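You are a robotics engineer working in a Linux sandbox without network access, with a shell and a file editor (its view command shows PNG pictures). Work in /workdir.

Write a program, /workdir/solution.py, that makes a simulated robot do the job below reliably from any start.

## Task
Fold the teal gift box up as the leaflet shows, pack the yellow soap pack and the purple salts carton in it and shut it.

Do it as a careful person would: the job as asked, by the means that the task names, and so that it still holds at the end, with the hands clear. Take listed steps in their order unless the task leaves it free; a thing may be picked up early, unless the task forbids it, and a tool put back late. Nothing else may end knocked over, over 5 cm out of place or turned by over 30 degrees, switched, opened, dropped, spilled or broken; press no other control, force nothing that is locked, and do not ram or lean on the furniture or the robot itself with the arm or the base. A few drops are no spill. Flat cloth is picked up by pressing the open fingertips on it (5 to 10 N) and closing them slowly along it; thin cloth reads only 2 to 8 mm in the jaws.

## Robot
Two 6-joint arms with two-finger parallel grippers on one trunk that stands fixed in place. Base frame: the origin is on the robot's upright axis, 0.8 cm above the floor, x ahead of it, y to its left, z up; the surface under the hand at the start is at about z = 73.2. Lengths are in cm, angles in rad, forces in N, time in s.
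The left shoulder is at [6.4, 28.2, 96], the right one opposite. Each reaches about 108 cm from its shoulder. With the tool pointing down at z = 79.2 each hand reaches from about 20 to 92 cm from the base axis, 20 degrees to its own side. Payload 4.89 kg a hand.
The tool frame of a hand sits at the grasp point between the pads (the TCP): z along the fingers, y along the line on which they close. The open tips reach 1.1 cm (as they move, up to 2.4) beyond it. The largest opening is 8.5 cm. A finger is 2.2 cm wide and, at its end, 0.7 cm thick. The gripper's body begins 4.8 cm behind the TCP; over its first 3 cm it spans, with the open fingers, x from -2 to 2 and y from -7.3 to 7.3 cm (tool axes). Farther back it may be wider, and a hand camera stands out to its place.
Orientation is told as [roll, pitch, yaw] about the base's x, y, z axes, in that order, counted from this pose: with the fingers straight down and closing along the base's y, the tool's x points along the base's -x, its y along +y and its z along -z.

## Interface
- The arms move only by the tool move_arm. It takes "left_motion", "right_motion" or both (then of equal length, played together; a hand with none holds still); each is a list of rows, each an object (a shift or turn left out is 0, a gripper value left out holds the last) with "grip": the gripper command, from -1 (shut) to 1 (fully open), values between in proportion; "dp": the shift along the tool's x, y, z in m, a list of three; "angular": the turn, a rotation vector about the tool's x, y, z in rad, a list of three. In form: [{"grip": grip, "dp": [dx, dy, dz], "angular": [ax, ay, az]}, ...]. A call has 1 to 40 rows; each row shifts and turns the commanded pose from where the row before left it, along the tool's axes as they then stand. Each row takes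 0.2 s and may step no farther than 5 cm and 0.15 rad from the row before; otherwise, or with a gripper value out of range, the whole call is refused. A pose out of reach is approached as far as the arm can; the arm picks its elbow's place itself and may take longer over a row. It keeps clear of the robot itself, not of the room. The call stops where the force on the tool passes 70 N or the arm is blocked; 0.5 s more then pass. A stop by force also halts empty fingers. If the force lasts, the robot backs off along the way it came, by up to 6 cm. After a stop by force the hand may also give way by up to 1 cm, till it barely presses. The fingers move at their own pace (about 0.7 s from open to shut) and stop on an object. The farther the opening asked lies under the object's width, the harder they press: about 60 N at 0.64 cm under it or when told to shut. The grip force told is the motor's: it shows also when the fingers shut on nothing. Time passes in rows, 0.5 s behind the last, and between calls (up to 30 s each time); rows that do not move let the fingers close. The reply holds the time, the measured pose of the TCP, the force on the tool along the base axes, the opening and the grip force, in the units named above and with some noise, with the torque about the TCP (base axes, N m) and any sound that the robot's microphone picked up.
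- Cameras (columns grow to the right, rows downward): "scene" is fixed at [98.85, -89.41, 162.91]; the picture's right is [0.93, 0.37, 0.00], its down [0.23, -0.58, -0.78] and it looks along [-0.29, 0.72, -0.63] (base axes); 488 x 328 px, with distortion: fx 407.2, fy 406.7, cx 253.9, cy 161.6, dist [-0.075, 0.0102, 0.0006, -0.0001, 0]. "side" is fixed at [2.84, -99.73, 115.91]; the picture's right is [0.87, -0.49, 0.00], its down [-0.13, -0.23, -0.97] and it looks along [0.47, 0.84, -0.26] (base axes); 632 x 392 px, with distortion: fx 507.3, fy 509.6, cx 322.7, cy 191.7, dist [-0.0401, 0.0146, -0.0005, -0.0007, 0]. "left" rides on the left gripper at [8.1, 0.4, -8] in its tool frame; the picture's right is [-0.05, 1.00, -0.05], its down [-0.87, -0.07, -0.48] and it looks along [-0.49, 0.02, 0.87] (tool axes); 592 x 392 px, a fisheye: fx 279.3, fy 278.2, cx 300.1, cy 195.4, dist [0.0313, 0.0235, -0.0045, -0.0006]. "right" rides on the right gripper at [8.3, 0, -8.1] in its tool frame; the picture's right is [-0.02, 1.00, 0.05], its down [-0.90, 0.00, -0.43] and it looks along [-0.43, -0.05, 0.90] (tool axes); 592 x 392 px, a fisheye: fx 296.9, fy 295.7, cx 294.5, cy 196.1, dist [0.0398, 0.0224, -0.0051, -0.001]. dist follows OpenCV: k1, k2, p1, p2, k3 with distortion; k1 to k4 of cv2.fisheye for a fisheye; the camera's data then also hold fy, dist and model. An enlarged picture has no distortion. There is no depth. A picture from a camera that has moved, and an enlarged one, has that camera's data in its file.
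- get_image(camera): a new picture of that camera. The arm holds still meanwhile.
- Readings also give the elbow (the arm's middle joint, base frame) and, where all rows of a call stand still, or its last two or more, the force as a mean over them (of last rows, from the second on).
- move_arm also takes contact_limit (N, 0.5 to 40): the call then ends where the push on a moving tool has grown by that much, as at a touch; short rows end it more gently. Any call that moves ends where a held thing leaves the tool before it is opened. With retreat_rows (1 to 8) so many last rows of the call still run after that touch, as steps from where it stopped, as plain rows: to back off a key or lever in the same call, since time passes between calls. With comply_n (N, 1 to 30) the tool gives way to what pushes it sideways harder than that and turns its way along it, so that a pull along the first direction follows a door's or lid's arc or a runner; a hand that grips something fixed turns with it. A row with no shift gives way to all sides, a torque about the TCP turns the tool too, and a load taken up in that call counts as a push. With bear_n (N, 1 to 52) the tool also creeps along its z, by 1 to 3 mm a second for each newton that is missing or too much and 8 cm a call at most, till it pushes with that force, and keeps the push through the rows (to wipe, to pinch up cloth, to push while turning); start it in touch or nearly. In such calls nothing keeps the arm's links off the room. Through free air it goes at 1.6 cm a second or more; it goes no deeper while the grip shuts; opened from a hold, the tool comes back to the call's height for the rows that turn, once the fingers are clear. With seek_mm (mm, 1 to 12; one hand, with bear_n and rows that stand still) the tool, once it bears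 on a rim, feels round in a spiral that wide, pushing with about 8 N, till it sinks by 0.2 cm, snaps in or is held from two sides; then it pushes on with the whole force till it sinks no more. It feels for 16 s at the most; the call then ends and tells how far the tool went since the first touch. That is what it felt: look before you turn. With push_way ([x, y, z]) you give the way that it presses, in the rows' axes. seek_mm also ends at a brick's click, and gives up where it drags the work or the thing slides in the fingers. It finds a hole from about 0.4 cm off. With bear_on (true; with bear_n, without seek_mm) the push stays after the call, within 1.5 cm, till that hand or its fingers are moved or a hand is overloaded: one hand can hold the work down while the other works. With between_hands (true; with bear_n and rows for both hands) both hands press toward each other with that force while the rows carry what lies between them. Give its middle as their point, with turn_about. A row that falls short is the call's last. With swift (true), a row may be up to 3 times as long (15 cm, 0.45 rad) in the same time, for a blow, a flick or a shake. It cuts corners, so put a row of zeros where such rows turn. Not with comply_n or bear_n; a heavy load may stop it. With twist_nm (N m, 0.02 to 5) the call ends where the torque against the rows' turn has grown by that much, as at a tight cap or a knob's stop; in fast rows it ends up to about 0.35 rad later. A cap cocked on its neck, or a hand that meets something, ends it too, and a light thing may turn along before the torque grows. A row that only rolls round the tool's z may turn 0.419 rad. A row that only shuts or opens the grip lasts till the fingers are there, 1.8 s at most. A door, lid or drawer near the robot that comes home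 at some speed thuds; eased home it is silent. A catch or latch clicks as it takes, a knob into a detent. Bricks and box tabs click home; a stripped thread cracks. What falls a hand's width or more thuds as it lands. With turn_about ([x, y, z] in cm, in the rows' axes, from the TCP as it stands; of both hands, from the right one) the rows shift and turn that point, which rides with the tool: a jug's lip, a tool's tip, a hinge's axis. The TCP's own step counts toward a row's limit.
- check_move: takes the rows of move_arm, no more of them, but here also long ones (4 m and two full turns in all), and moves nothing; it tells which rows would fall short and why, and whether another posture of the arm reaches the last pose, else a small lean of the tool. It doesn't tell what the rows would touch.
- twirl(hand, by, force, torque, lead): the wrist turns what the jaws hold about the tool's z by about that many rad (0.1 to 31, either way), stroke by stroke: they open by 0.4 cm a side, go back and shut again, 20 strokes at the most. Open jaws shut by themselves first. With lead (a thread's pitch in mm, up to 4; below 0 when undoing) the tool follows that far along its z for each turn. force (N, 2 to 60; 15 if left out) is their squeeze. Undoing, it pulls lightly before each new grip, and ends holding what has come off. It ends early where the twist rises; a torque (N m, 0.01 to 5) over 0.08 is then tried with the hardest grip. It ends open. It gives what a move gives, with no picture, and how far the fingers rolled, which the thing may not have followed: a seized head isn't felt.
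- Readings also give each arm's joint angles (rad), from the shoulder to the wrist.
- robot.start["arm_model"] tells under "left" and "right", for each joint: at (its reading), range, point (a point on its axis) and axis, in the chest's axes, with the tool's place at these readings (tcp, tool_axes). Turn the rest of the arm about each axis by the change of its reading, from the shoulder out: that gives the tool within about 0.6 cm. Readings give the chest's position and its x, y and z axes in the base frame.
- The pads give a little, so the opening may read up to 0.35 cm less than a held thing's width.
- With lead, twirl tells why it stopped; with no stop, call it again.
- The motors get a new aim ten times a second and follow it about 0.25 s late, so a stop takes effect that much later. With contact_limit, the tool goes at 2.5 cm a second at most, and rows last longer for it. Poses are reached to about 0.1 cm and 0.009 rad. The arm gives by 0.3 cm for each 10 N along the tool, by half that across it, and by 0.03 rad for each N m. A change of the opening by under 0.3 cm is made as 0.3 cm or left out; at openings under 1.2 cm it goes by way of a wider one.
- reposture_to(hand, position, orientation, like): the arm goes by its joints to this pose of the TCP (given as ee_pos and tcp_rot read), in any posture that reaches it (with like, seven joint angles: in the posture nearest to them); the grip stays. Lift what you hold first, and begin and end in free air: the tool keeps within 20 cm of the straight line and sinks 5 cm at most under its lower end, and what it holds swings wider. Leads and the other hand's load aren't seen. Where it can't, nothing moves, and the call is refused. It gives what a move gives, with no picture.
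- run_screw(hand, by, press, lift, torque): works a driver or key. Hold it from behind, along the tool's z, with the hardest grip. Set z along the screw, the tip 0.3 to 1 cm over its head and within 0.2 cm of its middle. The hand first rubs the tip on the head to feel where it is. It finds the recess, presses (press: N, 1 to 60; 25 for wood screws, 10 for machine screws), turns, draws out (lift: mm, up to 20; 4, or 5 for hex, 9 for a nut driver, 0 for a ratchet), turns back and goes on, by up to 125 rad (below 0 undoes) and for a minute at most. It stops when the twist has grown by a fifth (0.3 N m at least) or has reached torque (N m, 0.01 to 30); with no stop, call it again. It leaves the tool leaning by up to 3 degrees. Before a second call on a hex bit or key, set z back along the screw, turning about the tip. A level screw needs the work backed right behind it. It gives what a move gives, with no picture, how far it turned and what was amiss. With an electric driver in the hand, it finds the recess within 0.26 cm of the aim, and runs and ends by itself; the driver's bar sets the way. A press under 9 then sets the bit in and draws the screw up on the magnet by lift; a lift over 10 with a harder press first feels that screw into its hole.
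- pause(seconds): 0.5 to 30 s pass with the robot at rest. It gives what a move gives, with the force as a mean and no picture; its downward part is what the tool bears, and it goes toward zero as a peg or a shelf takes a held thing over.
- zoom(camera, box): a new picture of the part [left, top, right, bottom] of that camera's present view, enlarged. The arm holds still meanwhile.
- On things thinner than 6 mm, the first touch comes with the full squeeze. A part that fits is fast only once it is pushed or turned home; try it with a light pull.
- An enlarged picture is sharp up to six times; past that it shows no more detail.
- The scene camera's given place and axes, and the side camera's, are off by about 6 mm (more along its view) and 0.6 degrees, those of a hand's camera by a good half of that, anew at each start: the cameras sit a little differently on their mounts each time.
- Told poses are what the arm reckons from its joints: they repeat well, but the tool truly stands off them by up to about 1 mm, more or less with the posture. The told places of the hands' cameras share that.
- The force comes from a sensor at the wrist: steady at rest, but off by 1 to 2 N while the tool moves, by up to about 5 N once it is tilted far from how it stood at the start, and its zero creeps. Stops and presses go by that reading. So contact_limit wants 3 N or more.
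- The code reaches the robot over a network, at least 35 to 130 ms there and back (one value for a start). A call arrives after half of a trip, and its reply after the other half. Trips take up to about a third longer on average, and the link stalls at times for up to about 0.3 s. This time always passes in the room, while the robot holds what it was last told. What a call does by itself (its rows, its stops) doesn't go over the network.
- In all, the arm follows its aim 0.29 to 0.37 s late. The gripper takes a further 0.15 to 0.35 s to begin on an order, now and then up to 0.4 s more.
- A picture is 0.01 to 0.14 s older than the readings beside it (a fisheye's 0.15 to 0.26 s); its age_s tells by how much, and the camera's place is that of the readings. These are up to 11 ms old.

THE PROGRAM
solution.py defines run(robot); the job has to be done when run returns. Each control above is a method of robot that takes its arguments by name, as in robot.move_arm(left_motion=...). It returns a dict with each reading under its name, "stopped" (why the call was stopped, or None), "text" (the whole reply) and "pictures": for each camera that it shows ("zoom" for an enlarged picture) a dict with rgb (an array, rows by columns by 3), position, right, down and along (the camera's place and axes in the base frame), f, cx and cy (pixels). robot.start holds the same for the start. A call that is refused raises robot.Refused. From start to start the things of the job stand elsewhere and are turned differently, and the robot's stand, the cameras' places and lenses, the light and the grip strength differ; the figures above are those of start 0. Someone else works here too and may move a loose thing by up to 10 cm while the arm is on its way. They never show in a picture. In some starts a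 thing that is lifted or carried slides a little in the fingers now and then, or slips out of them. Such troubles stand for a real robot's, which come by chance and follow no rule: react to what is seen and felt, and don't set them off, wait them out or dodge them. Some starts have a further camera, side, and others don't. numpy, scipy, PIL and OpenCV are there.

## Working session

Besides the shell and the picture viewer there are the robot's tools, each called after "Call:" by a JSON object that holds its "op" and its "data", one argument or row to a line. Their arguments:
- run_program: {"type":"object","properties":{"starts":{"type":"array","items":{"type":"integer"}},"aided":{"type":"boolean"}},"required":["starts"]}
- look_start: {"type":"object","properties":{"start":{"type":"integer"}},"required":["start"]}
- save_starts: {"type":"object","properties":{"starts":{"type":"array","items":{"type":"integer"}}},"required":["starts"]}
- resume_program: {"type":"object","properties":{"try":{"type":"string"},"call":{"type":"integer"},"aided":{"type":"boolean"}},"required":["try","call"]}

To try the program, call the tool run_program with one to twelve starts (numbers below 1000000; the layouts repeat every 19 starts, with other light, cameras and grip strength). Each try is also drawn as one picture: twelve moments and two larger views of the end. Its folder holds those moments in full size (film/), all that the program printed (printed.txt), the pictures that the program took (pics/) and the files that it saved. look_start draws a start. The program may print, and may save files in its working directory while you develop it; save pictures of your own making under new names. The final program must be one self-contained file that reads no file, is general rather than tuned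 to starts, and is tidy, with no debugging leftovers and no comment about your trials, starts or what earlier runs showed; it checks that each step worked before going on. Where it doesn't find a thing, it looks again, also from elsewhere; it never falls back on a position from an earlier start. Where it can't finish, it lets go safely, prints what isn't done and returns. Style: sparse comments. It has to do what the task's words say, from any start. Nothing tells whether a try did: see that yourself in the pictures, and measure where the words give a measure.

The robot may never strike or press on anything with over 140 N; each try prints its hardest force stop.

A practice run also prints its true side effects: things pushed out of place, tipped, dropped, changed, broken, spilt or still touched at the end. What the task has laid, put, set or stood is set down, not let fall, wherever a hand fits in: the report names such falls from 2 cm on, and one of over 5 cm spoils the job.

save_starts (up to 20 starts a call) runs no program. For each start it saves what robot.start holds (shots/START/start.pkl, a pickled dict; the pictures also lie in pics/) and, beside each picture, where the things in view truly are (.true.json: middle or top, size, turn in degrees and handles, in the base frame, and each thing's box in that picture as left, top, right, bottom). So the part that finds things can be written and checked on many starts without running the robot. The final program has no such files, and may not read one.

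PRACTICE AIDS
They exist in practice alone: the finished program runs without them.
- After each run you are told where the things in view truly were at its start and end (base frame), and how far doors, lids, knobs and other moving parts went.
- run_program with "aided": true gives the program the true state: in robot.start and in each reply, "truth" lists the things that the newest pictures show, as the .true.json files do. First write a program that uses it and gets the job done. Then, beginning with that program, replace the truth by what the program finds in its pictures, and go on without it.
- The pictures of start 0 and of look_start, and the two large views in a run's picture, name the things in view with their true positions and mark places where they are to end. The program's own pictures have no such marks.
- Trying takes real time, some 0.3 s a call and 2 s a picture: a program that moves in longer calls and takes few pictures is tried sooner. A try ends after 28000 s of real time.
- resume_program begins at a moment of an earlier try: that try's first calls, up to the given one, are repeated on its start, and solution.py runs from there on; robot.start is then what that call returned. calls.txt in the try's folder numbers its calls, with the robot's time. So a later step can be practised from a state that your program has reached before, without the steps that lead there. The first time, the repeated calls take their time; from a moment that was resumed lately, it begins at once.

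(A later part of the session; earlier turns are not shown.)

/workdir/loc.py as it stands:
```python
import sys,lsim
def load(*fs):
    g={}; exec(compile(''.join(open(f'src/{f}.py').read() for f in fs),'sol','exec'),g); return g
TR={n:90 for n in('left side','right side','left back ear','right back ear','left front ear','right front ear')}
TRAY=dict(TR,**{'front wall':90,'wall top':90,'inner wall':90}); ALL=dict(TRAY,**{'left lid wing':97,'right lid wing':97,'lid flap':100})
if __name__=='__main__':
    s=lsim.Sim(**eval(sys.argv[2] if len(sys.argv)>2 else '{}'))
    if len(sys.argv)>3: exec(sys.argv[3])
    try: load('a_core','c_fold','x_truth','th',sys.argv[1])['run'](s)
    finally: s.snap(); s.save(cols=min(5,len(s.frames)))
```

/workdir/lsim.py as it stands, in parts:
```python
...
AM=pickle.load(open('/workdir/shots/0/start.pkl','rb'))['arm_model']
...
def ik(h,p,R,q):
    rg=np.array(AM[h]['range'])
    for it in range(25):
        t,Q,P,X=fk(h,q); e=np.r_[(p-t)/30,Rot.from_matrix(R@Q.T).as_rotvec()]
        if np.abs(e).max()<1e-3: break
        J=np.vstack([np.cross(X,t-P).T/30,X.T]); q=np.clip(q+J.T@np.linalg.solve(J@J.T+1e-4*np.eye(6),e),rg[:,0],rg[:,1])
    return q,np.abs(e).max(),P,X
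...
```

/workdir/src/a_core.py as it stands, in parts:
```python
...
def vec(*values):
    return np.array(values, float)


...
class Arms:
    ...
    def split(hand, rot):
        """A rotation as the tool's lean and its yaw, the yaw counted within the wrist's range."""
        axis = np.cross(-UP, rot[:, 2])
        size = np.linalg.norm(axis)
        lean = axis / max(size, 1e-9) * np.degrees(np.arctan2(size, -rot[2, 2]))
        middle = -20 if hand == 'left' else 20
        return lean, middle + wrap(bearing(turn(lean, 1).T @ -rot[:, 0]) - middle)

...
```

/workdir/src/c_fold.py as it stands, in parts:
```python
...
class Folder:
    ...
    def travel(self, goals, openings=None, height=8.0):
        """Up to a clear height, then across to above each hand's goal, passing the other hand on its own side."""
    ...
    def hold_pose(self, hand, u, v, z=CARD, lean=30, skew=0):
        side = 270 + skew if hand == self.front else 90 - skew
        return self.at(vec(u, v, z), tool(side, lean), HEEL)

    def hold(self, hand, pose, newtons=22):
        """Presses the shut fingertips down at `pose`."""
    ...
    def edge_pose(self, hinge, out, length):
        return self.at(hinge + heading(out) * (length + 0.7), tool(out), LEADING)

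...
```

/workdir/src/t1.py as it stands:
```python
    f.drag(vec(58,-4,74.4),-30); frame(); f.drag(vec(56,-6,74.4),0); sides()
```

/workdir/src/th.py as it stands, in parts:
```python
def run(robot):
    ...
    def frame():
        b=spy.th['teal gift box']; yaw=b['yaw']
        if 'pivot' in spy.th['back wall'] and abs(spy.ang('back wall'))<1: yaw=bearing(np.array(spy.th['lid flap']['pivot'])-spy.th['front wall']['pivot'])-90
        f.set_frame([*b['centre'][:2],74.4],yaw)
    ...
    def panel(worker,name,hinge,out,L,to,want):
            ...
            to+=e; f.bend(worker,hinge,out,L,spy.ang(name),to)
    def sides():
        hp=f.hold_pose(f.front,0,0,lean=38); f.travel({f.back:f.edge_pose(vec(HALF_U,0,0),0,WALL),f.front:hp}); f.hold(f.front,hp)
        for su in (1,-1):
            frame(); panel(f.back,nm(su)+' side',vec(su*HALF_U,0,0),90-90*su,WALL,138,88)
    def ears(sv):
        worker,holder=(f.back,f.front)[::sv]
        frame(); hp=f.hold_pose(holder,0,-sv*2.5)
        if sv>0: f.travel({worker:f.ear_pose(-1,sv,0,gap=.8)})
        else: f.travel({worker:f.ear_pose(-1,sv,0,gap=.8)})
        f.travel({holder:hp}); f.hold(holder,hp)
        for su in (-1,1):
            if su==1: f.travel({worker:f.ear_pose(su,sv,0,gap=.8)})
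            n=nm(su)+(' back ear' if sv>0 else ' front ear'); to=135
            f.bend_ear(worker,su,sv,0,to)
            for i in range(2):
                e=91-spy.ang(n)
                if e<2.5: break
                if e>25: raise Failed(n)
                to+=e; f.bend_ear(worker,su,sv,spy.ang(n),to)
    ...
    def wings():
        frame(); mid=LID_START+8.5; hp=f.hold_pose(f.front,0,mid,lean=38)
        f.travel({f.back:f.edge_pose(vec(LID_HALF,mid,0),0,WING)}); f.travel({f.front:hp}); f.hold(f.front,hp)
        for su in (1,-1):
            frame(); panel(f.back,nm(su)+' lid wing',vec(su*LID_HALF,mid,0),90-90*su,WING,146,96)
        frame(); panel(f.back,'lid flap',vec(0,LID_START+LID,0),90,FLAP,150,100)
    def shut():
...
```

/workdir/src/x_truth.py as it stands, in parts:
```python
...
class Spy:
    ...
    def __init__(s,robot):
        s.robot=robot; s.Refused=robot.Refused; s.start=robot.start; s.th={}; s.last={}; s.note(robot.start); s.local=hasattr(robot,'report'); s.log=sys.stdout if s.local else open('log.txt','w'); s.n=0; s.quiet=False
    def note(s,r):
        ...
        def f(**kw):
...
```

```bash
cd /workdir && python3 - <<'E'
import lsim,numpy as np
from loc import load
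g=load('a_core')
np.set_printoptions(precision=2,suppress=True,linewidth=200)
for h in('left','right'):
    print(h,np.array(lsim.AM[h]['range']).T, lsim.AM[h]['at']); print(np.array(lsim.AM[h]['point']).T); 
    for p in ((70,-6),(44,-6),(56,25),(56,-25)):
        q=np.array(lsim.AM[h]['at'])
        q,e,_,_=lsim.ik(h,np.array([*p,77.]),g['tool'](180),q); q,e,_,_=lsim.ik(h,np.array([*p,77.]),g['tool'](180),q); print(p,np.degrees(q).round(),round(e,3))
E
cat runs/009_start17/solution.py | tail -22; head -c 1500 runs/009_start17/log.txt
```

```text
left [[-2.97 -1.66  0.    0.03 -1.15 -2.97 -3.05]
 [ 2.97  1.95  0.    2.86  4.76  2.97  3.05]] [-0.02915, -0.04189, 0.0, 1.98043, 1.93958, 1.5701, -0.03019]
[[ 6.    6.4   6.4   4.24 40.81 41.18 51.18]
 [42.   28.21 28.21 41.25 42.32 29.62 29.91]
 [ 0.    0.    0.   42.46 28.37 28.37 18.38]]
(70, -6) [ 27.  55.   0.  65. 119.  90.  27.] 0.0
(44, -6) [ 39.  35.   0. 105. 139.  90.  39.] 0.0
(56, 25) [  4.  27.   0. 119. 146.  90.   4.] 0.0
(56, -25) [ 44.  60.   0.  54. 114.  90.  44.] 0.0
right [[-2.97 -1.66  0.    0.03 -1.15 -2.97 -3.05]
 [ 2.97  1.95  0.    2.86  4.76  2.97  3.05]] [0.31486, 0.22654, 0.0, 1.7455, 1.97222, 1.5701, 0.31486]
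[[  6.     1.73   1.73  14.86  49.17  45.24  54.75]
 [-42.   -28.88 -28.88 -38.38 -27.2  -15.13 -12.02]
 [  0.     0.     0.    41.41  26.1   26.1   16.1 ]]
(70, -6) [ 19.  47.   0.  80. 127.  90.  19.] 0.0
(44, -6) [ 29.  27.   0. 120. 147.  90.  29.] 0.0
(56, 25) [ 44.  60.   0.  54. 114.  90.  44.] 0.0
(56, -25) [  4.  27.   0. 119. 146.  90.   4.] 0.0
def run(robot):
    b=Bot(robot); b.pic('scene'); st(b,'start')
    bx=b.th['teal gift box']; c=np.array(bx['centre']); c[2]=74.4
    def tip(h,p,R,**k): return b.go(h,c+np.array(p)-2.43*R[:,2],R,**k)
    def tips(h,ps,R,**k): return b.path(h,[(c+np.array(p)-2.43*R[:,2],R) for p in ps],**k)
    R=ry(-25)@R0
    def at(aa,r0=4.0):
        r=np.radians(aa); t=np.radians(25); e=A(-np.cos(r),0,np.sin(r)); n=A(-np.sin(r),0,-np.cos(r))
        if aa<65: q=A(-7.15,0,0.15)+5.32*e+0.15*n+(5.32-r0)*R[:,2]
        else: q=A(-7.15,0,0.15)+r0*e+0.15*n
        q=q+1.1*R[:,0]; q[2]=max(q[2],0.6); return q
    tips('right',[(-15,0,3),(-14.5,0,0.6)],R,step=2)
    prev=20
    for a,w in ((70,0),(90,0),(90,8),(105,0),(120,0),(135,0),(150,0)):
        ps=[at(x) for x in list(range(prev,a,10))+[a]]
        tips('right',ps,R,step=1.5); b.note(robot.pause(seconds=0.5)); st(b,f'fold{a}','right')
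        if w:
            for i in range(3): b.note(robot.pause(seconds=3)); st(b,f'held','right')
        prev=max(20,a-50)
        tips('right',[at(x) for x in range(a-10,prev-1,-10)],R,step=3); b.note(robot.pause(seconds=0.5)); st(b,'out','right')
    for i in range(2): b.note(robot.pause(seconds=5)); st(b,'pause','right')
    b.look('side',c+A(-8,0,2),12)
start      t=35.2 box[66.1, 1.5, 74.5] 0.0 0 Ls=16 |l [68.03, 2.74, 76.83] F[3.3, 0.3, 21.8] w0.0 |r [51.73, 1.5, 79.32] F[-0.3, 0.3, 0.6] w0.0
fold70     t=42.1 box[66.2, 1.5, 74.5] 0.0 0 Ls=66 |r [55.21, 1.6, 80.05] F[-6.25, -0.09, 3.35] w0.0
out        t=45.0 box[66.2, 1.5, 74.5] 0.0 0 Ls=32 |r [52.37, 1.57, 77.26] F[-0.67, 0.2, 1.56] w0.0
fold90     t=48.4 box[66.2, 1.5, 74.5] 0.0 0 Ls=86 |r [56.67, 1.57, 80.42] F[-5.31, -0.8, 3.66] w0.0
out        t=51.4 box[66.2, 1.5, 74.5] 0.0 0 Ls=44 |r [53.28, 1.55, 78.42] F[-0.51, 0.09, 1.18] w0.0
fold90     t=54.5 box[66.2, 1.5, 74.5] 0.0 0 Ls=87 |r [56.69, 1.53, 80.37] F[-4.45, 1.11, 1.46] w0.0
held       t=58.1 box[66.2, 1.5, 74.5] 0.0 0 Ls=87 |r [56.69, 1.52, 80.37] F[-4.28, 1.01, 1.49] w0.0
held       t=61.7 box[66.2, 1.5, 74.5] 0.0 0 Ls=87 |r [56.7, 1.52, 80.37] F[-4.15, 0.86, 1.5] w0.0
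held       t=65.3 box[66.2, 1.5, 74.5] 0.0 0 Ls=87 |r [56.7, 1.51, 80.37] F[-4.12, 0.74, 1.51] w0.0
out        t=68.2 box[66.2, 1.5, 74.5] 0.0 0 Ls=50 |r [53.26, 1.55, 78.45] F[-0.52, -0.19, 1.33] w0.0
fold105    t=71.7 box[66.2, 1.5, 74.5] 0.0 0 Ls=102 |r [57.75, 1.53, 80.28] F[-4.2, 0.39, 1.34] w0.0
out        t=74.5 box[66.2, 1.5, 74.5] 0.0 0 Ls=55 |r [54.31, 1.52, 79.38] F[-0.61, 0.0, 1.47] w0.0
fold120    t=78.0 box[66.2, 1.5, 74.5] 0.0 0 Ls=117 |r [58.73, 1.6, 79.96] F[-3.79, 2.11, 3.36] w0.0
out        t=80.8 box[66.2, 1.5, 74.5] 0.0 0 Ls=69 |r [55.38, 1.53, 80.03] F[-1.39, 0.13, 1.42] w0.0
fold135    t=84.3 box[66.2, 1.5, 74.5] 0.0 0 Ls
```

```bash
cd /workdir && python3 - <<'E'
import lsim,numpy as np
from loc import load
g=load('a_core')
np.set_printoptions(precision=2,suppress=True,linewidth=200)
for h in('left','right'):
    for cam in (180,150,210):
        q=np.array(lsim.AM[h]['at'])
        for i in range(3): q,e,_,_=lsim.ik(h,np.array([70,0,77.]),g['tool'](cam),q)
        print(h,cam,np.degrees(q).round(),round(e,3))
E
grep -h "joint angles" runs/00*/printed.txt runs/00*/log.txt | head; head -c 1200 runs/008_start17/calls.txt
```

```text
left 180 [ 23.  51.   0.  73. 124.  90.  23.] 0.0
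left 150 [ 23.  51.   0.  73. 124.  90.  -7.] 0.0
left 210 [ 23.  51.   0.  73. 124.  90.  53.] 0.0
right 180 [ 23.  51.   0.  73. 124.  90.  23.] 0.0
right 150 [ 23.  51.   0.  73. 124.  90.  53.] 0.0
right 210 [ 23.  51.   0.  73. 124.  90.  -7.] 0.0
left_joint angles: [-0.367, 0.003, 0.0, 1.782, 1.785, 1.571, -0.367]
right_joint angles: [0.456, 0.333, 0.0, 1.45, 1.784, 1.569, 0.456]
left_joint angles: [-0.089, 0.286, 0.0, 1.934, 2.053, 0.494, -1.759]
right_joint angles: [0.239, 0.358, 0.0, 1.737, 2.096, 1.571, 0.239]
left_joint angles: [-0.089, 0.286, 0.0, 1.934, 2.053, 0.494, -1.759]
right_joint angles: [0.239, 0.361, 0.0, 1.731, 2.087, 1.573, 0.25]
left_joint angles: [-0.089, 0.286, 0.0, 1.934, 2.053, 0.494, -1.759]
right_joint angles: [0.239, 0.36, 0.0, 1.733, 2.091, 1.569, -1.339]
left_joint angles: [-0.089, 0.286, 0.0, 1.934, 2.053, 0.494, -1.759]
right_joint angles: [0.237, 0.358, 0.0, 1.738, 2.1, 1.567, -1.328]
1 2.5 s move_arm
2 4.5 s move_arm
3 7.6 s move_arm
4 9.0 s move_arm
5 10.5 s move_arm
6 12.1 s move_arm
7 13.2 s move_arm
8 14.4 s move_arm
9 15.5 s move_arm
10 16.7 s move_arm
11 17.8 s move_arm
12 19.0 s move_arm
13 20.3 s move_arm
14 22.1 s move_arm
15 24.0 s move_arm
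16 25.1 s move_arm
17 26.3 s move_arm
18 27.4 s move_arm
19 28.6 s move_arm
20 29.8 s move_arm
21 30.9 s move_arm
22 32.2 s move_arm
23 33.6 s move_arm
24 35.2 s move_arm
25 38.1 s move_arm
26 39.5 s move_arm
27 40.6 s pause
28 41.7 s move_arm
29 42.8 s pause
30 45.0 s move_arm
31 46.1 s pause
32 47.5 s move_arm
33 48.6 s pause
34 50.9 s move_arm
35 52.0 s pause
36 53.4 s move_arm
37 54.5 s pause
38 54.6 s zoom
39 58.2 s pause
40 61.0 s move_arm
41 62.1 s pause
42 63.4 s move_arm
43 65.4 s move_arm
44 66.5 s pause
45 68.0 s move_arm
46 70.2 s move_arm
47 71.3 s pause
48 73.1 s move_arm
49 75.2 s move_arm
50 76.3 s pause
51 78.1 s move_arm
52 84.7 s pause
53 91.3 s pause
54 91.4 s zoom
```

```bash
cd /workdir && python3 - <<'E'
s=open('src/a_core.py').read()
s=s.replace("middle = -20 if hand == 'left' else 20","middle = -26 if hand == 'left' else 26")
open('src/a_core.py','w').write(s)
s=open('src/th.py').read()
a=s.index("    def sides():"); b=s.index("    def ears(")
s=s[:a]+"""    def sides():
        for su in (1,-1):
            frame(); hp=f.hold_pose(f.front,-su*4,0); f.travel({f.back:f.edge_pose(vec(su*HALF_U,0,0),90-90*su,WALL)}); f.travel({f.front:hp},height=8 if su>0 else 1.5); f.hold(f.front,hp)
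            frame(); panel(f.back,nm(su)+' side',vec(su*HALF_U,0,0),90-90*su,WALL,138,88)
"""+s[b:]
s=s.replace("""        frame(); mid=LID_START+8.5; hp=f.hold_pose(f.front,0,mid,lean=38)
        f.travel({f.back:f.edge_pose(vec(LID_HALF,mid,0),0,WING)}); f.travel({f.front:hp}); f.hold(f.front,hp)
        for su in (1,-1):
""","""        mid=LID_START+8.5
        for su in (1,-1):
            frame(); hp=f.hold_pose(f.front,-su*3.5,mid); f.travel({f.back:f.edge_pose(vec(su*LID_HALF,mid,0),90-90*su,WING)}); f.travel({f.front:hp},height=8 if su>0 else 1.5); f.hold(f.front,hp)
""")
s=s.replace("""        frame(); panel(f.back,'lid flap'""","""        frame(); hp=f.hold_pose(f.front,0,LID_START+3); f.travel({f.back:f.edge_pose(vec(0,LID_START+LID,0),90,FLAP)}); f.travel({f.front:hp},height=1.5); f.hold(f.front,hp)
        panel(f.back,'lid flap'""")
s=s.replace("hp=f.hold_pose(holder,0,-sv*2.5)","hp=f.hold_pose(holder,0,-sv*3,lean=30)")
open('src/th.py','w').write(s)
E
echo "    sides(); ears(1); ears(-1); front(); wings(); shut()" > src/t1.py
python3 loc.py t1 2>&1 | cut -c1-200
```

```text
1 travel t=4 box=58.0,-6.0,0 soap=60.0,42.0,75.4,20 salts=60.0,-42.0,75.3,60  ~ 
2 travel t=7  ~ 
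3 hold t=9 rF=-0,-0,22  ~ 
4 travel t=10  ~ 
5 lift_edge t=12 box=57.9,-6.0,-0 lF=10,-0,1  ~ table/L_pad 4, R side/L_pad 11
6 lift_edge t=16 Rs=45 box=57.8,-6.0,-0 lF=11,-0,6  ~ table/L_pad 1, R side/L_pad 13
off 0.11
7 bend t=22 Rs=85 box=57.8,-6.0,0  ~ R side/L_pad 7, base/R back ear 6, base/R front ear 6, back wall/R back ear 4, front wall/R front ear 3 GAP(3.6, 'L_cpla', 'R_cplb')
8 bend t=26 Rs=87  ~ R side/L_pad 9, base/R back ear 19, base/R front ear 18, back wall/R back ear 8, front wall/R front ear 7 GAP(3.5, 'L_cpla', 'R_cplb')
9 travel t=29  ~  GAP(2.5, 'L_blk', 'R_blk')
10 travel t=31 box=57.9,-6.0,0  ~ R side/R_cplb 1 GAP(3.1, 'L_folb', 'R_cpla')
11 hold t=32 Rs=79 rF=-0,-0,22  ~ R side/R_cplb 2
12 travel t=33  ~ R side/R_cplb 1
13 lift_edge t=36 box=58.0,-6.0,0 lF=-10,-0,1  ~ R side/R_cplb 1, table/L_pad 6, L side/L_pad 9
14 lift_edge t=39 Ls=45 Rs=80 box=58.1,-6.0,0 lF=-11,-0,6  ~ table/L_pad 1, L side/L_pad 12, R side/R_cplb 1
off 0.09
15 bend t=45 Ls=85 Rs=81  ~ R side/R_cplb 2, L side/L_pad 6, base/L back ear 5, base/L front ear 5, back wall/L back ear 3, front wall/L front ear 3 GAP(3.5, 'L_cplb', 'R_cpla')
16 bend t=50 Ls=87  ~ R side/R_cplb 2, L side/L_pad 9, base/L back ear 19, base/L front ear 18, back wall/L back ear 8, front wall/L front ear 7 GAP(3.4, 'L_cplb', 'R_cpla')
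17 travel t=51  ~ R side/R_cplb 2
18 travel t=52 Rs=87  ~ 
19 hold t=54 rF=-0,-0,22  ~ 
20 bend_ear t=61 Lbe=87  ~ L back ear/L_pad 2
21 bend_ear t=66 Lbe=91  ~ L back ear/L_pad 2
22 travel t=69  ~ 
23 bend_ear t=76 Rbe=86  ~ R back ear/L_pad 2
24 bend_ear t=81 Rbe=91  ~ R back ear/L_pad 1 GAP(3.9, 'L_cplb', 'R_blk')
25 travel t=83  ~ 
26 travel t=84  ~ 
27 hold t=86 lF=0,0,22  ~ 
28 bend_ear t=93 Lfe=86  ~ L front ear/R_pad 2
29 bend_ear t=98 Lfe=91  ~ L front ear/R_pad 1
30 travel t=101  ~ 
31 bend_ear t=108 Rfe=86  ~ R front ear/R_pad 2
32 bend_ear t=113 Rfe=91  ~ R front ear/R_pad 1 GAP(3.9, 'L_blk', 'R_cpla')
33 travel t=115  ~ 
34 lift_edge t=117 box=58.1,-5.9,0 rF=0,-9,1  ~ table/R_pad 4, inner wall/R_pad 10
35 lift_edge t=121 T=34 I=14 box=58.1,-5.7,0 rF=0,-9,4  ~ inner wall/R_pad 13
off 0.05
36 raise_front t=129 F=47 T=45 I=1 box=58.1,-5.8,0  ~ inner wall/R_pad 11, front wall/L front ear 2, front wall/R front ear 2, L front ear/wall top 16, R front ear/wall top 16, inner wall/R front ear 
37 travel t=132 w=5.2  ~ 
38 roll_in t=134 F=87 T=63 I=6 w=5.21  ~ inner wall/R_pad 3, L front ear/wall top 1, front wall/R_pad 4
39 roll_in t=136 Ls=90 Rs=90 F=89 T=90 I=41 rF=-0,-1,6 w=3.82  ~ inner wall/R_pad 7, L front ear/wall top 9, R front ear/wall top 9, front wall/L front ear 2, front wall/R front ear 2, inner wall/L fr
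40 roll_in t=138 Lfe=90 Rfe=90 I=62 rF=-0,2,6 w=2.44  ~ L front ear/wall top 7, R front ear/wall top 7, inner wall/R_pad 6, front wall/R_pad 3, inner wall/L front ear 1, inner wall/R front ear 1 GAP(2
41 roll_in t=139 I=91 rF=-0,2,4 w=0.93 !! sound: a click  ~ L front ear/wall top 8, inner wall/L front ear 4, R front ear/wall top 8, inner wall/R front ear 4, front wall/R_pad 21, inner wall/R_pad 30
42 roll_in t=140 T=89 I=90 w=3.0  ~ L front ear/wall top 6, R front ear/wall top 6 GAP(3.2, 'L_blk', 'R_cpla')
43 roll_in t=141 w=3.0  ~ L front ear/wall top 6, R front ear/wall top 6 GAP(3.6, 'L_blk', 'R_cpla')
44 travel t=143  ~ L front ear/wall top 6, R front ear/wall top 6 GAP(3.5, 'L_blk', 'R_cpla')
45 travel t=145  ~ L front ear/wall top 6, R front ear/wall top 6
46 hold t=147 rF=0,-0,22  ~ L front ear/wall top 6, R front ear/wall top 6
47 travel t=148  ~ L front ear/wall top 6, R front ear/wall top 6
48 lift_edge t=151 box=58.0,-5.8,0 lF=10,0,1  ~ L front ear/wall top 6, R front ear/wall top 6, table/L_pad 4, R lid wing/L_pad 11
49 lift_edge t=154 Rw=44 box=57.9,-5.8,0 lF=11,0,5  ~ L front ear/wall top 6, R front ear/wall top 6, R lid wing/L_pad 14
off 0.11
50 bend t=160 Rw=92  ~ L front ear/wall top 6, R front ear/wall top 6, R lid wing/L_pad 6 GAP(3.2, 'L_cpla', 'R_cplb')
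51 bend t=165 T=90 Rw=96  ~ L front ear/wall top 6, R front ear/wall top 6, R lid wing/L_pad 5 GAP(3.0, 'L_cpla', 'R_cplb')
52 travel t=168  ~ L front ear/wall top 6, R front ear/wall top 6 GAP(2.5, 'L_blk', 'R_blk')
53 travel t=170 box=58.0,-5.8,0  ~ L front ear/wall top 6, R front ear/wall top 6, R lid wing/R_folb 3 GAP(2.4, 'L_folb', 'R_cpla')
54 hold t=171 Rw=87 rF=-0,-0,22  ~ L front ear/wall top 6, R front ear/wall top 6, R lid wing/R_cplb 5
55 travel t=172  ~ L front ear/wall top 6, R front ear/wall top 6, R lid wing/R_cplb 1
56 lift_edge t=175 lF=-9,-0,1  ~ L front ear/wall top 6, R front ear/wall top 6, R lid wing/R_cplb 2, table/L_pad 4, L lid wing/L_pad 10
57 lift_edge t=178 Lw=43 Rw=88 box=58.2,-5.8,0 lF=-11,1,4  ~ L front ear/wall top 6, R front ear/wall top 6, L lid wing/L_pad 11, R lid wing/R_cplb 3
off 0.07
58 bend t=184 Lw=90 Rw=90  ~ L front ear/wall top 6, R front ear/wall top 6, R lid wing/R_cplb 4, L lid wing/L_pad 6 GAP(3.0, 'L_sprb', 'R_cpla')
59 bend t=189 Lw=96  ~ L front ear/wall top 6, R front ear/wall top 6, R lid wing/R_cplb 4, L lid wing/L_pad 6 GAP(2.8, 'L_palm', 'R_cpla')
60 travel t=191  ~ L front ear/wall top 6, R front ear/wall top 6, R lid wing/R_cplb 4
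61 travel t=192 Rw=96 box=58.2,-5.8,-0  ~ L front ear/wall top 6, R front ear/wall top 6
62 hold t=194 box=58.3,-5.8,-0 rF=0,-0,21  ~ L front ear/wall top 6, R front ear/wall top 6
63 travel t=195  ~ L front ear/wall top 6, R front ear/wall top 6
64 lift_edge t=198 box=58.3,-5.9,-0 lF=-0,9,1  ~ L front ear/wall top 6, R front ear/wall top 6, table/L_pad 4, lid flap/L_pad 10
65 lift_edge t=201 fl=16 box=58.4,-6.1,0  ~ L front ear/wall top 6, R front ear/wall top 6, lid flap/L_pad 13
off 0.08
66 bend t=207 fl=93 box=58.3,-6.2,1  ~ L front ear/wall top 6, R front ear/wall top 6, lid flap/L_pad 9
67 bend t=212 fl=99 box=58.2,-6.4,1  ~ L front ear/wall top 6, R front ear/wall top 6, lid flap/L_pad 6
68 travel t=214  ~ L front ear/wall top 6, R front ear/wall top 6
69 hold t=216 F=90 rF=0,0,10  ~ L front ear/wall top 7, R front ear/wall top 7, wall top/R_pad 15
70 travel t=217 w=3.0  ~ L front ear/wall top 7, R front ear/wall top 7, wall top/R_pad 10
71 lift_lid t=218 Rs=91 w=3.0  ~ L front ear/wall top 7, R front ear/wall top 7, wall top/R_pad 10
72 lift_lid t=220 w=0.29  ~ L front ear/wall top 7, R front ear/wall top 7, wall top/R_pad 10, lid flap/L_pad 35
73 lift_lid t=224 Ls=91 Rfe=91 B=19 lid=1 box=58.2,-6.5,1 w=0.28  ~ L front ear/wall top 8, R front ear/wall top 8, wall top/R_pad 12, lid flap/L_pad 38, front wall/L front ear 2, front wall/R front e
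74 lift_lid t=225 Rfe=90 B=13 lid=-1 w=3.0  ~ L front ear/wall top 8, R front ear/wall top 8, wall top/R_pad 12
75 lift_lid t=226 Rfe=91 w=3.0  ~ L front ear/wall top 7, R front ear/wall top 7, wall top/R_pad 12
76 travel t=228 Rfe=90  ~ L front ear/wall top 7, R front ear/wall top 7, wall top/R_pad 10
77 shut_lid t=237 B=89 lid=62  ~ L front ear/wall top 8, R front ear/wall top 8, wall top/R_pad 20, table/L_pad 30, front wall/L front ear 1, front wall/R front ear 1, back wall/L back ear 1, back wal
78 shut_lid t=239 B=88 lid=81 fl=127 lF=-0,4,14  ~ L front ear/wall top 7, R front ear/wall top 7, wall top/R_pad 64, lid flap/R_pad 44, back wall/L back ear 4, back wall/R back ear 4, inner wall/L fr
79 shut_lid t=240 F=89 B=89 fl=135 lF=-0,13,31  ~ L front ear/wall top 7, R front ear/wall top 7, wall top/R_pad 34, lid flap/R_pad 29, inner wall/L front ear 4, inner wall/R front ear 4 GAP(-6.7, 'L_
80 shut_lid t=241 B=88 lid=83 fl=134 box=58.2,-6.6,1 lF=-0,18,37  ~ L front ear/wall top 6, inner wall/L front ear 5, R front ear/wall top 6, inner wall/R front ear 5, wall top/R_pad 35, lid flap/R_pa
```

```bash
cd /workdir && python3 - <<'E'
s=open('src/th.py').read()
s=s.replace("f.hold_pose(f.front,-su*4,0)","f.hold_pose(f.front,-4 if su>0 else 3.1,0)").replace("f.hold_pose(f.front,-su*3.5,mid)","f.hold_pose(f.front,-4 if su>0 else 2.6,mid)")
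open('src/th.py','w').write(s)
E
cat > mk.sh <<'E'
#!/bin/bash
# dev build: mk.sh "body"
cd /workdir; echo "    $1" > src/t1.py; cat src/a_core.py src/c_fold.py src/x_truth.py src/th.py src/t1.py > solution.py
E
chmod +x mk.sh; ./mk.sh "f.drag(vec(60,0,74.4),25); frame(); f.drag(vec(58,0,74.4),0); frame(); f.drag(vec(58,0,74.4),0); sides(); ears(1); ears(-1); front()"
```

```text
(no output)
```

Call:
{"op": "run_program", "data": {
  "starts": [17],
  "aided": true
}}

```text
start 17: the program crashed; ended at 3 s after 2 calls; force stops 0; side effects: none; picture: runs/010_start17/film.png
truly, at the start (base frame, cm): teal gift box middle [65.7, 1.5, 74.5], turned 0.0 degrees; yellow soap pack middle [55.1, 37.6, 75.3], turned -71.0 degrees; teal gift box inside top [65.7, 1.7, 74.7], turned 0.0 degrees; purple salts carton middle [57.9, -28.4, 75.3], turned -80.0 degrees; teal gift box left lid wing middle [56.9, 21.9, 74.5], turned to 0.0 degrees (shut 90.0, open 0.0); teal gift box lid middle [65.6, 21.6, 74.5], turned to 0.0 degrees (shut 90.0, open 0.0); teal gift box lid flap middle [65.6, 30.9, 74.5], turned to 0.0 degrees (shut 90.0, open 0.0); teal gift box left back ear middle [55.9, 11.7, 74.5], turned to 0.0 degrees (shut 90.0, open 0.0); teal gift box back wall middle [65.7, 11.8, 74.5], turned to -0.0 degrees (shut 90.0, open 0.0); teal gift box left front ear middle [56.0, -8.8, 74.5], turned to -0.0 degrees (shut 90.0, open 0.0); teal gift box right lid wing middle [74.3, 22.0, 74.5], turned to 0.0 degrees (shut 90.0, open 0.0); teal gift box inner wall middle [65.8, -14.8, 74.5], turned to 0.0 degrees (shut 90.0, open 0.0); teal gift box wall top middle [65.8, -11.8, 74.5], turned to -0.0 degrees (shut 90.0, open 0.0); teal gift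 box front wall middle [65.8, -8.8, 74.5], turned to -0.0 degrees (shut 90.0, open 0.0); teal gift box right back ear middle [75.5, 11.8, 74.5], turned to 0.0 degrees (shut 90.0, open 0.0); teal gift box left side middle [55.9, 1.4, 74.5], turned to -0.0 degrees (shut 90.0, open 0.0)
truly, at the end (base frame, cm): teal gift box middle [65.7, 1.5, 74.5], turned 0.0 degrees; yellow soap pack middle [55.1, 37.6, 75.3], turned -71.0 degrees; teal gift box inside top [65.7, 1.7, 74.7], turned 0.0 degrees; purple salts carton middle [57.9, -28.4, 75.3], turned -80.0 degrees; teal gift box front wall middle [65.8, -8.8, 74.5], turned to -0.0 degrees (shut 90.0, open 0.0); teal gift box lid middle [65.6, 21.6, 74.5], turned to 0.0 degrees (shut 90.0, open 0.0); teal gift box wall top middle [65.8, -11.8, 74.5], turned to -0.0 degrees (shut 90.0, open 0.0); teal gift box inner wall middle [65.8, -14.8, 74.5], turned to 0.0 degrees (shut 90.0, open 0.0); teal gift box lid flap middle [65.6, 30.9, 74.5], turned to 0.0 degrees (shut 90.0, open 0.0); teal gift box left lid wing middle [56.9, 21.9, 74.5], turned to 0.0 degrees (shut 90.0, open 0.0); teal gift box right lid wing middle [74.3, 22.0, 74.5], turned to 0.0 degrees (shut 90.0, open 0.0); teal gift box left front ear middle [56.0, -8.8, 74.5], turned to -0.0 degrees (shut 90.0, open 0.0); teal gift box right front ear middle [75.6, -8.7, 74.5], turned to -0.0 degrees (shut 90.0, open 0.0); teal gift box back wall middle [65.7, 11.8, 74.5], turned to -0.0 degrees (shut 90.0, open 0.0); teal gift box left side middle [55.9, 1.4, 74.5], turned to -0.0 degrees (shut 90.0, open 0.0); teal gift box right side middle [75.6, 1.6, 74.5], turned to -0.0 degrees (shut 90.0, open 0.0)
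truly, parts that move: teal gift box left lid wing turns from 90 (shut) to 0 (open) degrees: 0 at the start, 0 to 0 on the way, 0 at the end; teal gift box lid turns from 90 (shut) to 0 (open) degrees: 0 at the start, 0 to 0 on the way, 0 at the end; teal gift box lid flap turns from 90 (shut) to 0 (open) degrees: 0 at the start, 0 to 0 on the way, 0 at the end; teal gift box left back ear turns from 90 (shut) to 0 (open) degrees: 0 at the start, 0 to 0 on the way, 0 at the end; teal gift box back wall turns from 90 (shut) to 0 (open) degrees: -0 at the start, -0 to -0 on the way, -0 at the end; teal gift box left front ear turns from 90 (shut) to 0 (open) degrees: -0 at the start, -0 to -0 on the way, -0 at the end; teal gift box right lid wing turns from 90 (shut) to 0 (open) degrees: 0 at the start, 0 to 0 on the way, 0 at the end; teal gift box inner wall turns from 90 (shut) to 0 (open) degrees: 0 at the start, 0 to 0 on the way, 0 at the end
Traceback (most recent call last):
  File "solution.py", line 479, in run
    f.drag(vec(60,0,74.4),25); frame(); f.drag(vec(58,0,74.4),0); frame(); f.drag(vec(58,0,74.4),0); sides(); ears(1); ears(-1); front()
    ~~~~~~^^^^^^^^^^^^^^^^^^^
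  File "solution.py", line 246, in drag
    self.travel(poses)
    ~~~~~~~~~~~^^^^^^^
  File "solution.py", line 223, in travel
    if not self.arms.play(paths, openings or dict.fromkeys(goals, 0), step=5, swift=True):
           ~~~~~~~~~~~~~~^^^^^^^^^^^^^^^^^^^^^^^^^^^^^^^^^^^^^^^^^^^^^^^^^^^^^^^^^^^^^^^^
  File "solution.py", line 144, in play
    self.reply = self.robot.move_arm(**motions, **options)
                 ~~~~~~~~~~~~~~~~~~~^^^^^^^^^^^^^^^^^^^^^^
  File "solution.py", line 424, in f
    s.say(o+(' !! '+' | '.join(ex)[:260] if ex else '')+(' STOP' if r['stopped'] else '')+(s.robot.report()[4:] if s.local else ''))
                                                                                           ~~~~~~~~~~~~~~^^
Refused: no such method
```

```bash
cd /workdir && sed -i "s/s.local=hasattr(robot,'report')/s.local=type(robot).__name__=='Sim'/" src/x_truth.py && ./mk.sh "f.drag(vec(60,0,74.4),25); frame(); f.drag(vec(58,0,74.4),0); frame(); f.drag(vec(58,0,74.4),0); sides(); ears(1); ears(-1); front()"
```

```text
(no output)
```

Call:
{"op": "run_program", "data": {
  "starts": [17],
  "aided": true
}}

```text
start 17: the program crashed; ended at 96 s after 34 calls; force stops 1, the hardest at 93 N; side effects: gift is still touched; gift left back ear is still touched; picture: runs/011_start17/film.png
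truly, at the start (base frame, cm): teal gift box middle [65.7, 1.5, 74.5], turned 0.0 degrees; yellow soap pack middle [55.1, 37.6, 75.3], turned -71.0 degrees; teal gift box inside top [65.7, 1.7, 74.7], turned 0.0 degrees; purple salts carton middle [57.9, -28.4, 75.3], turned -80.0 degrees; teal gift box left lid wing middle [56.9, 21.9, 74.5], turned to 0.0 degrees (shut 90.0, open 0.0); teal gift box lid middle [65.6, 21.6, 74.5], turned to 0.0 degrees (shut 90.0, open 0.0); teal gift box lid flap middle [65.6, 30.9, 74.5], turned to 0.0 degrees (shut 90.0, open 0.0); teal gift box left back ear middle [55.9, 11.7, 74.5], turned to 0.0 degrees (shut 90.0, open 0.0); teal gift box back wall middle [65.7, 11.8, 74.5], turned to -0.0 degrees (shut 90.0, open 0.0); teal gift box left front ear middle [56.0, -8.8, 74.5], turned to -0.0 degrees (shut 90.0, open 0.0); teal gift box right lid wing middle [74.3, 22.0, 74.5], turned to 0.0 degrees (shut 90.0, open 0.0); teal gift box inner wall middle [65.8, -14.8, 74.5], turned to 0.0 degrees (shut 90.0, open 0.0); teal gift box wall top middle [65.8, -11.8, 74.5], turned to -0.0 degrees (shut 90.0, open 0.0); teal gift box front wall middle [65.8, -8.8, 74.5], turned to -0.0 degrees (shut 90.0, open 0.0); teal gift box right back ear middle [75.5, 11.8, 74.5], turned to 0.0 degrees (shut 90.0, open 0.0); teal gift box left side middle [55.9, 1.4, 74.5], turned to -0.0 degrees (shut 90.0, open 0.0)
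truly, at the end (base frame, cm): teal gift box middle [59.2, -0.2, 74.6], turned 2.0 degrees; yellow soap pack middle [55.1, 37.6, 75.3], turned -71.0 degrees; teal gift box inside top [59.2, 0.0, 74.7], turned 2.0 degrees; purple salts carton middle [57.9, -28.4, 75.3], turned -80.0 degrees; teal gift box left back ear middle [49.8, 9.3, 76.9], turned to -29.8 degrees (shut 90.0, open 0.0); teal gift box front wall middle [59.6, -10.5, 74.6], turned to 0.0 degrees (shut 90.0, open 0.0); teal gift box right side middle [66.8, 0.1, 77.2], turned to 80.8 degrees (shut 90.0, open 0.0); teal gift box left side middle [51.6, -0.5, 77.2], turned to 80.9 degrees (shut 90.0, open 0.0); teal gift box wall top middle [59.7, -13.5, 74.6], turned to 0.1 degrees (shut 90.0, open 0.0); teal gift box right front ear middle [68.6, -9.7, 77.0], turned to -30.0 degrees (shut 90.0, open 0.0); teal gift box left lid wing middle [49.7, 19.9, 74.6], turned to 0.0 degrees (shut 90.0, open 0.0); teal gift box left front ear middle [50.4, -10.3, 76.9], turned to -32.4 degrees (shut 90.0, open 0.0); teal gift box back wall middle [58.8, 10.1, 74.5], turned to 0.1 degrees (shut 90.0, open 0.0); teal gift box inner wall middle [59.8, -16.5, 74.6], turned to -0.0 degrees (shut 90.0, open 0.0); teal gift box lid middle [58.4, 19.9, 74.5], turned to -0.0 degrees (shut 90.0, open 0.0); teal gift box right back ear middle [67.8, 10.0, 76.9], turned to -29.6 degrees (shut 90.0, open 0.0)
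truly, parts that move: teal gift box left lid wing turns from 90 (shut) to 0 (open) degrees: 0 at the start, 0 to 0 on the way, 0 at the end; teal gift box lid turns from 90 (shut) to 0 (open) degrees: 0 at the start, 0 to 0 on the way, -0 at the end; teal gift box lid flap turns from 90 (shut) to 0 (open) degrees: 0 at the start, 0 to 0 on the way, 0 at the end; teal gift box left back ear turns from 90 (shut) to 0 (open) degrees: 0 at the start, -31.2 to 0 on the way, -29.8 at the end; teal gift box back wall turns from 90 (shut) to 0 (open) degrees: -0 at the start, -0 to 0.1 on the way, 0.1 at the end; teal gift box left front ear turns from 90 (shut) to 0 (open) degrees: -0 at the start, -32.4 to -0 on the way, -32.4 at the end; teal gift box right lid wing turns from 90 (shut) to 0 (open) degrees: 0 at the start, 0 to 0.1 on the way, 0.1 at the end; teal gift box inner wall turns from 90 (shut) to 0 (open) degrees: 0 at the start, 0 to 0 on the way, -0 at the end
Traceback (most recent call last):
  File "solution.py", line 479, in run
    f.drag(vec(60,0,74.4),25); frame(); f.drag(vec(58,0,74.4),0); frame(); f.drag(vec(58,0,74.4),0); sides(); ears(1); ears(-1); front()
                                                                                                              ~~~~^^^
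  File "solution.py", line 458, in ears
    f.bend_ear(worker,su,sv,0,to)
    ~~~~~~~~~~^^^^^^^^^^^^^^^^^^^
  File "solution.py", line 314, in bend_ear
    self.stroke(hand, [self.ear_pose(su, sv, start, gap=0.8) + (2.5,)] + arc + [arc[-1]] * 2 + back)
    ~~~~~~~~~~~^^^^^^^^^^^^^^^^^^^^^^^^^^^^^^^^^^^^^^^^^^^^^^^^^^^^^^^^^^^^^^^^^^^^^^^^^^^^^^^^^^^^^
  File "solution.py", line 208, in stroke
    raise Failed('the %s hand was stopped: %s' % (hand, self.arms.reply['stopped']))
<run_path>.Failed: the left hand was stopped: stopped in row 5 (left hand): the force on the tool passed its limit at 93 N (the readings are from after the stop); the commanded pose is now the measured one
```

```bash
cd /workdir; cat runs/011_start17/log.txt | cut -c1-220
```

```text
1 travel t=3 box=65.7,1.5,0 soap=55.1,37.6,75.3,-71 salts=57.9,-28.4,75.3,-80
2 drag t=5 lF=-2,-0,9 rF=-2,-0,9
3 drag t=8 box=62.4,0.9,11 lF=3,2,9 rF=1,-1,8
4 drag t=9
5 travel t=11
6 drag t=13 lF=-2,0,10 rF=-3,-1,9
7 drag t=15 box=60.2,0.2,6 lF=-2,2,10 rF=4,0,9
8 drag t=16 box=60.1,0.2,5
9 travel t=18
10 drag t=20 lF=-2,0,8 rF=-2,-1,9
11 drag t=21 box=58.9,0.0,2 lF=-2,-0,10 rF=4,1,8
12 drag t=23 box=58.8,-0.1,2
13 travel t=26
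14 travel t=28
15 hold t=31 box=58.8,0.0,2 rF=-6,-2,24
16 travel t=32 box=58.9,0.0,2
17 lift_edge t=35 lF=12,-0,0
18 lift_edge t=39 Rs=47 box=58.8,0.0,2 lF=8,1,3
off 0.27
19 bend t=45 Rs=67 box=58.9,0.0,2
20 bend t=50 Rs=74 Rfe=-8 Rbe=-8
21 bend t=56 Rs=81 Rfe=-30 Rbe=-30
22 travel t=60
23 travel t=61 box=58.9,-0.1,2
24 hold t=63 rF=-5,-1,23
25 travel t=64
26 lift_edge t=67 box=59.1,-0.1,2 lF=-7,-1,1
27 lift_edge t=71 Ls=43 box=59.2,-0.1,2 lF=-13,2,6
off -0.08
28 bend t=77 Ls=65
29 bend t=83 Ls=73 Lfe=-9 Lbe=-9
30 bend t=88 Ls=81 Lfe=-31 Lbe=-31
31 travel t=90
32 travel t=92 box=59.0,-0.1,2
33 hold t=94 rF=-6,-1,24
34 bend_ear t=96 Lfe=-32 Lbe=-30 box=59.2,-0.2,2 lF=-2,2,8 !! stops so far: 1, the hardest at 93 N | stopped in row 5 (left hand): the force on the tool passed its limit at 93 N (the readings are from after the stop); th
```

```bash
cd /workdir && cut -c1-150 runs/009_start17/log.txt | tail -14; grep -v "^ " runs/008_start17/log.txt | cut -c1-140 | tail -22
```

```text
held       t=58.1 box[66.2, 1.5, 74.5] 0.0 0 Ls=87 |r [56.69, 1.52, 80.37] F[-4.28, 1.01, 1.49] w0.0
held       t=61.7 box[66.2, 1.5, 74.5] 0.0 0 Ls=87 |r [56.7, 1.52, 80.37] F[-4.15, 0.86, 1.5] w0.0
held       t=65.3 box[66.2, 1.5, 74.5] 0.0 0 Ls=87 |r [56.7, 1.51, 80.37] F[-4.12, 0.74, 1.51] w0.0
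out        t=68.2 box[66.2, 1.5, 74.5] 0.0 0 Ls=50 |r [53.26, 1.55, 78.45] F[-0.52, -0.19, 1.33] w0.0
fold105    t=71.7 box[66.2, 1.5, 74.5] 0.0 0 Ls=102 |r [57.75, 1.53, 80.28] F[-4.2, 0.39, 1.34] w0.0
out        t=74.5 box[66.2, 1.5, 74.5] 0.0 0 Ls=55 |r [54.31, 1.52, 79.38] F[-0.61, 0.0, 1.47] w0.0
fold120    t=78.0 box[66.2, 1.5, 74.5] 0.0 0 Ls=117 |r [58.73, 1.6, 79.96] F[-3.79, 2.11, 3.36] w0.0
out        t=80.8 box[66.2, 1.5, 74.5] 0.0 0 Ls=69 |r [55.38, 1.53, 80.03] F[-1.39, 0.13, 1.42] w0.0
fold135    t=84.3 box[66.2, 1.5, 74.5] 0.0 0 Ls=131 |r [59.6, 1.56, 79.43] F[-1.82, -0.66, 5.58] w0.0
out        t=87.2 box[66.2, 1.5, 74.5] 0.0 0 Ls=83 |r [56.37, 1.58, 80.27] F[-1.55, -0.05, 0.93] w0.0
fold150    t=90.6 box[66.2, 1.5, 74.5] 0.0 0 Ls=142 Lfe=-16 Lbe=-16 |r [60.14, 1.6, 78.84] F[-6.61, -1.83, 9.5] w0.0
out        t=93.5 box[66.2, 1.5, 74.5] 0.0 0 Ls=98 Lfe=-3 Lbe=-3 |r [57.44, 1.57, 80.32] F[-1.57, -0.59, 1.29] w0.0
pause      t=99.1 box[66.2, 1.5, 74.5] 0.0 0 Ls=98 Lfe=-3 Lbe=-3 |r [57.44, 1.57, 80.32] F[-1.68, -0.68, 1.33] w0.0
pause      t=104.7 box[66.1, 1.5, 74.5] 0.0 0 Ls=98 Lfe=-3 Lbe=-3 |r [57.43, 1.57, 80.32] F[-1.9, -0.71, 1.33] w0.0
a23        t=29.8 box[66.1, 1.5, 74.5] 0.0 0 Ls=18 |r [53.44, 1.54, 78.46] F[-11.2, -0.8, -0.8] w0.0
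a30        t=30.9 box[66.1, 1.5, 74.5] 0.0 0 Ls=25 |r [53.71, 1.56, 79.04] F[-11.1, -0.7, 0.3] w0.0
a38        t=32.2 box[66.1, 1.5, 74.5] 0.0 0 Ls=33 |r [54.11, 1.55, 79.68] F[-12.0, -0.7, 3.2] w0.0
a46        t=33.6 box[66.1, 1.5, 74.5] 0.0 0 Ls=41 |r [54.54, 1.58, 80.23] F[-13.4, -0.6, 5.9] w0.0
rel        t=35.2 box[66.1, 1.5, 74.5] 0.0 0 Ls=16 |r [51.75, 1.5, 79.33] F[-0.3, 0.3, 0.6] w0.0
in-10      t=40.6 box[66.9, 1.6, 74.5] 1.0 0 Ls=59 |r [55.61, 1.59, 79.41] F[-7.36, 0.11, 4.11] w0.0
out        t=42.8 box[66.8, 1.6, 74.5] 1.0 0 Ls=28 |r [51.91, 1.55, 78.84] F[0.13, 0.12, 0.38] w0.0
in-9       t=46.1 box[67.3, 1.6, 74.5] 0.0 0 Ls=47 |r [56.01, 1.68, 80.35] F[-26.91, -2.11, 26.46] w0.0
out        t=48.6 box[67.2, 1.5, 74.5] 0.0 0 Ls=28 |r [51.89, 1.55, 78.8] F[-0.18, -0.09, 0.33] w0.0
in-8.3     t=52.0 box[68.0, 1.6, 74.5] 0.0 0 Ls=46 |r [56.62, 1.72, 80.27] F[-28.37, -0.39, 26.39] w0.0
out        t=54.5 box[67.8, 1.6, 74.5] 0.0 0 Ls=28 |r [51.88, 1.56, 78.81] F[-0.08, 0.32, 0.34] w0.0
pause      t=58.2 box[67.8, 1.6, 74.5] 0.0 0 Ls=28 |l [68.09, 2.79, 76.81] F[4.78, 0.6, 21.29] w0.0 |r [51.88, 1.56, 78.81] F[-0.06, 0.31, 0
fold105    t=62.1 box[67.8, 1.6, 74.5] 0.0 0 Ls=28 |r [57.3, 1.56, 80.32] F[-1.59, -0.27, 1.79] w0.0
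out        t=63.4 box[67.8, 1.6, 74.5] 0.0 0 Ls=28 |r [53.42, 1.56, 78.19] F[-0.9, 0.0, 1.6] w0.0
fold120    t=66.5 box[67.8, 1.6, 74.5] 0.0 0 Ls=28 |r [58.37, 1.53, 80.09] F[-1.38, 0.07, 1.5] w0.0
out        t=68.0 box[67.8, 1.6, 74.5] 0.0 0 Ls=28 |r [53.46, 1.52, 78.19] F[-1.5, 0.0, 2.2] w0.0
fold135    t=71.3 box[67.8, 1.6, 74.5] 0.0 0 Ls=28 |r [59.29, 1.52, 79.65] F[-1.71, 0.02, 1.96] w0.0
out        t=73.1 box[67.8, 1.6, 74.5] 0.0 0 Ls=28 |r [53.48, 1.54, 78.15] F[-1.4, 0.0, 2.1] w0.0
fold150    t=76.3 box[67.8, 1.6, 74.5] 0.0 0 Ls=28 |r [60.09, 1.52, 78.95] F[-1.68, 0.23, 1.77] w0.0
out        t=78.1 box[67.8, 1.6, 74.5] 0.0 0 Ls=28 |r [53.48, 1.55, 78.16] F[-1.2, -0.3, 2.4] w0.0
pause      t=84.7 box[67.8, 1.6, 74.5] 0.0 0 Ls=28 |r [53.47, 1.55, 78.18] F[-1.25, -0.04, 2.23] w0.0
pause      t=91.3 box[67.7, 1.6, 74.5] 0.0 0 Ls=28 |r [53.47, 1.55, 78.18] F[-1.27, -0.04, 2.2] w0.0
```

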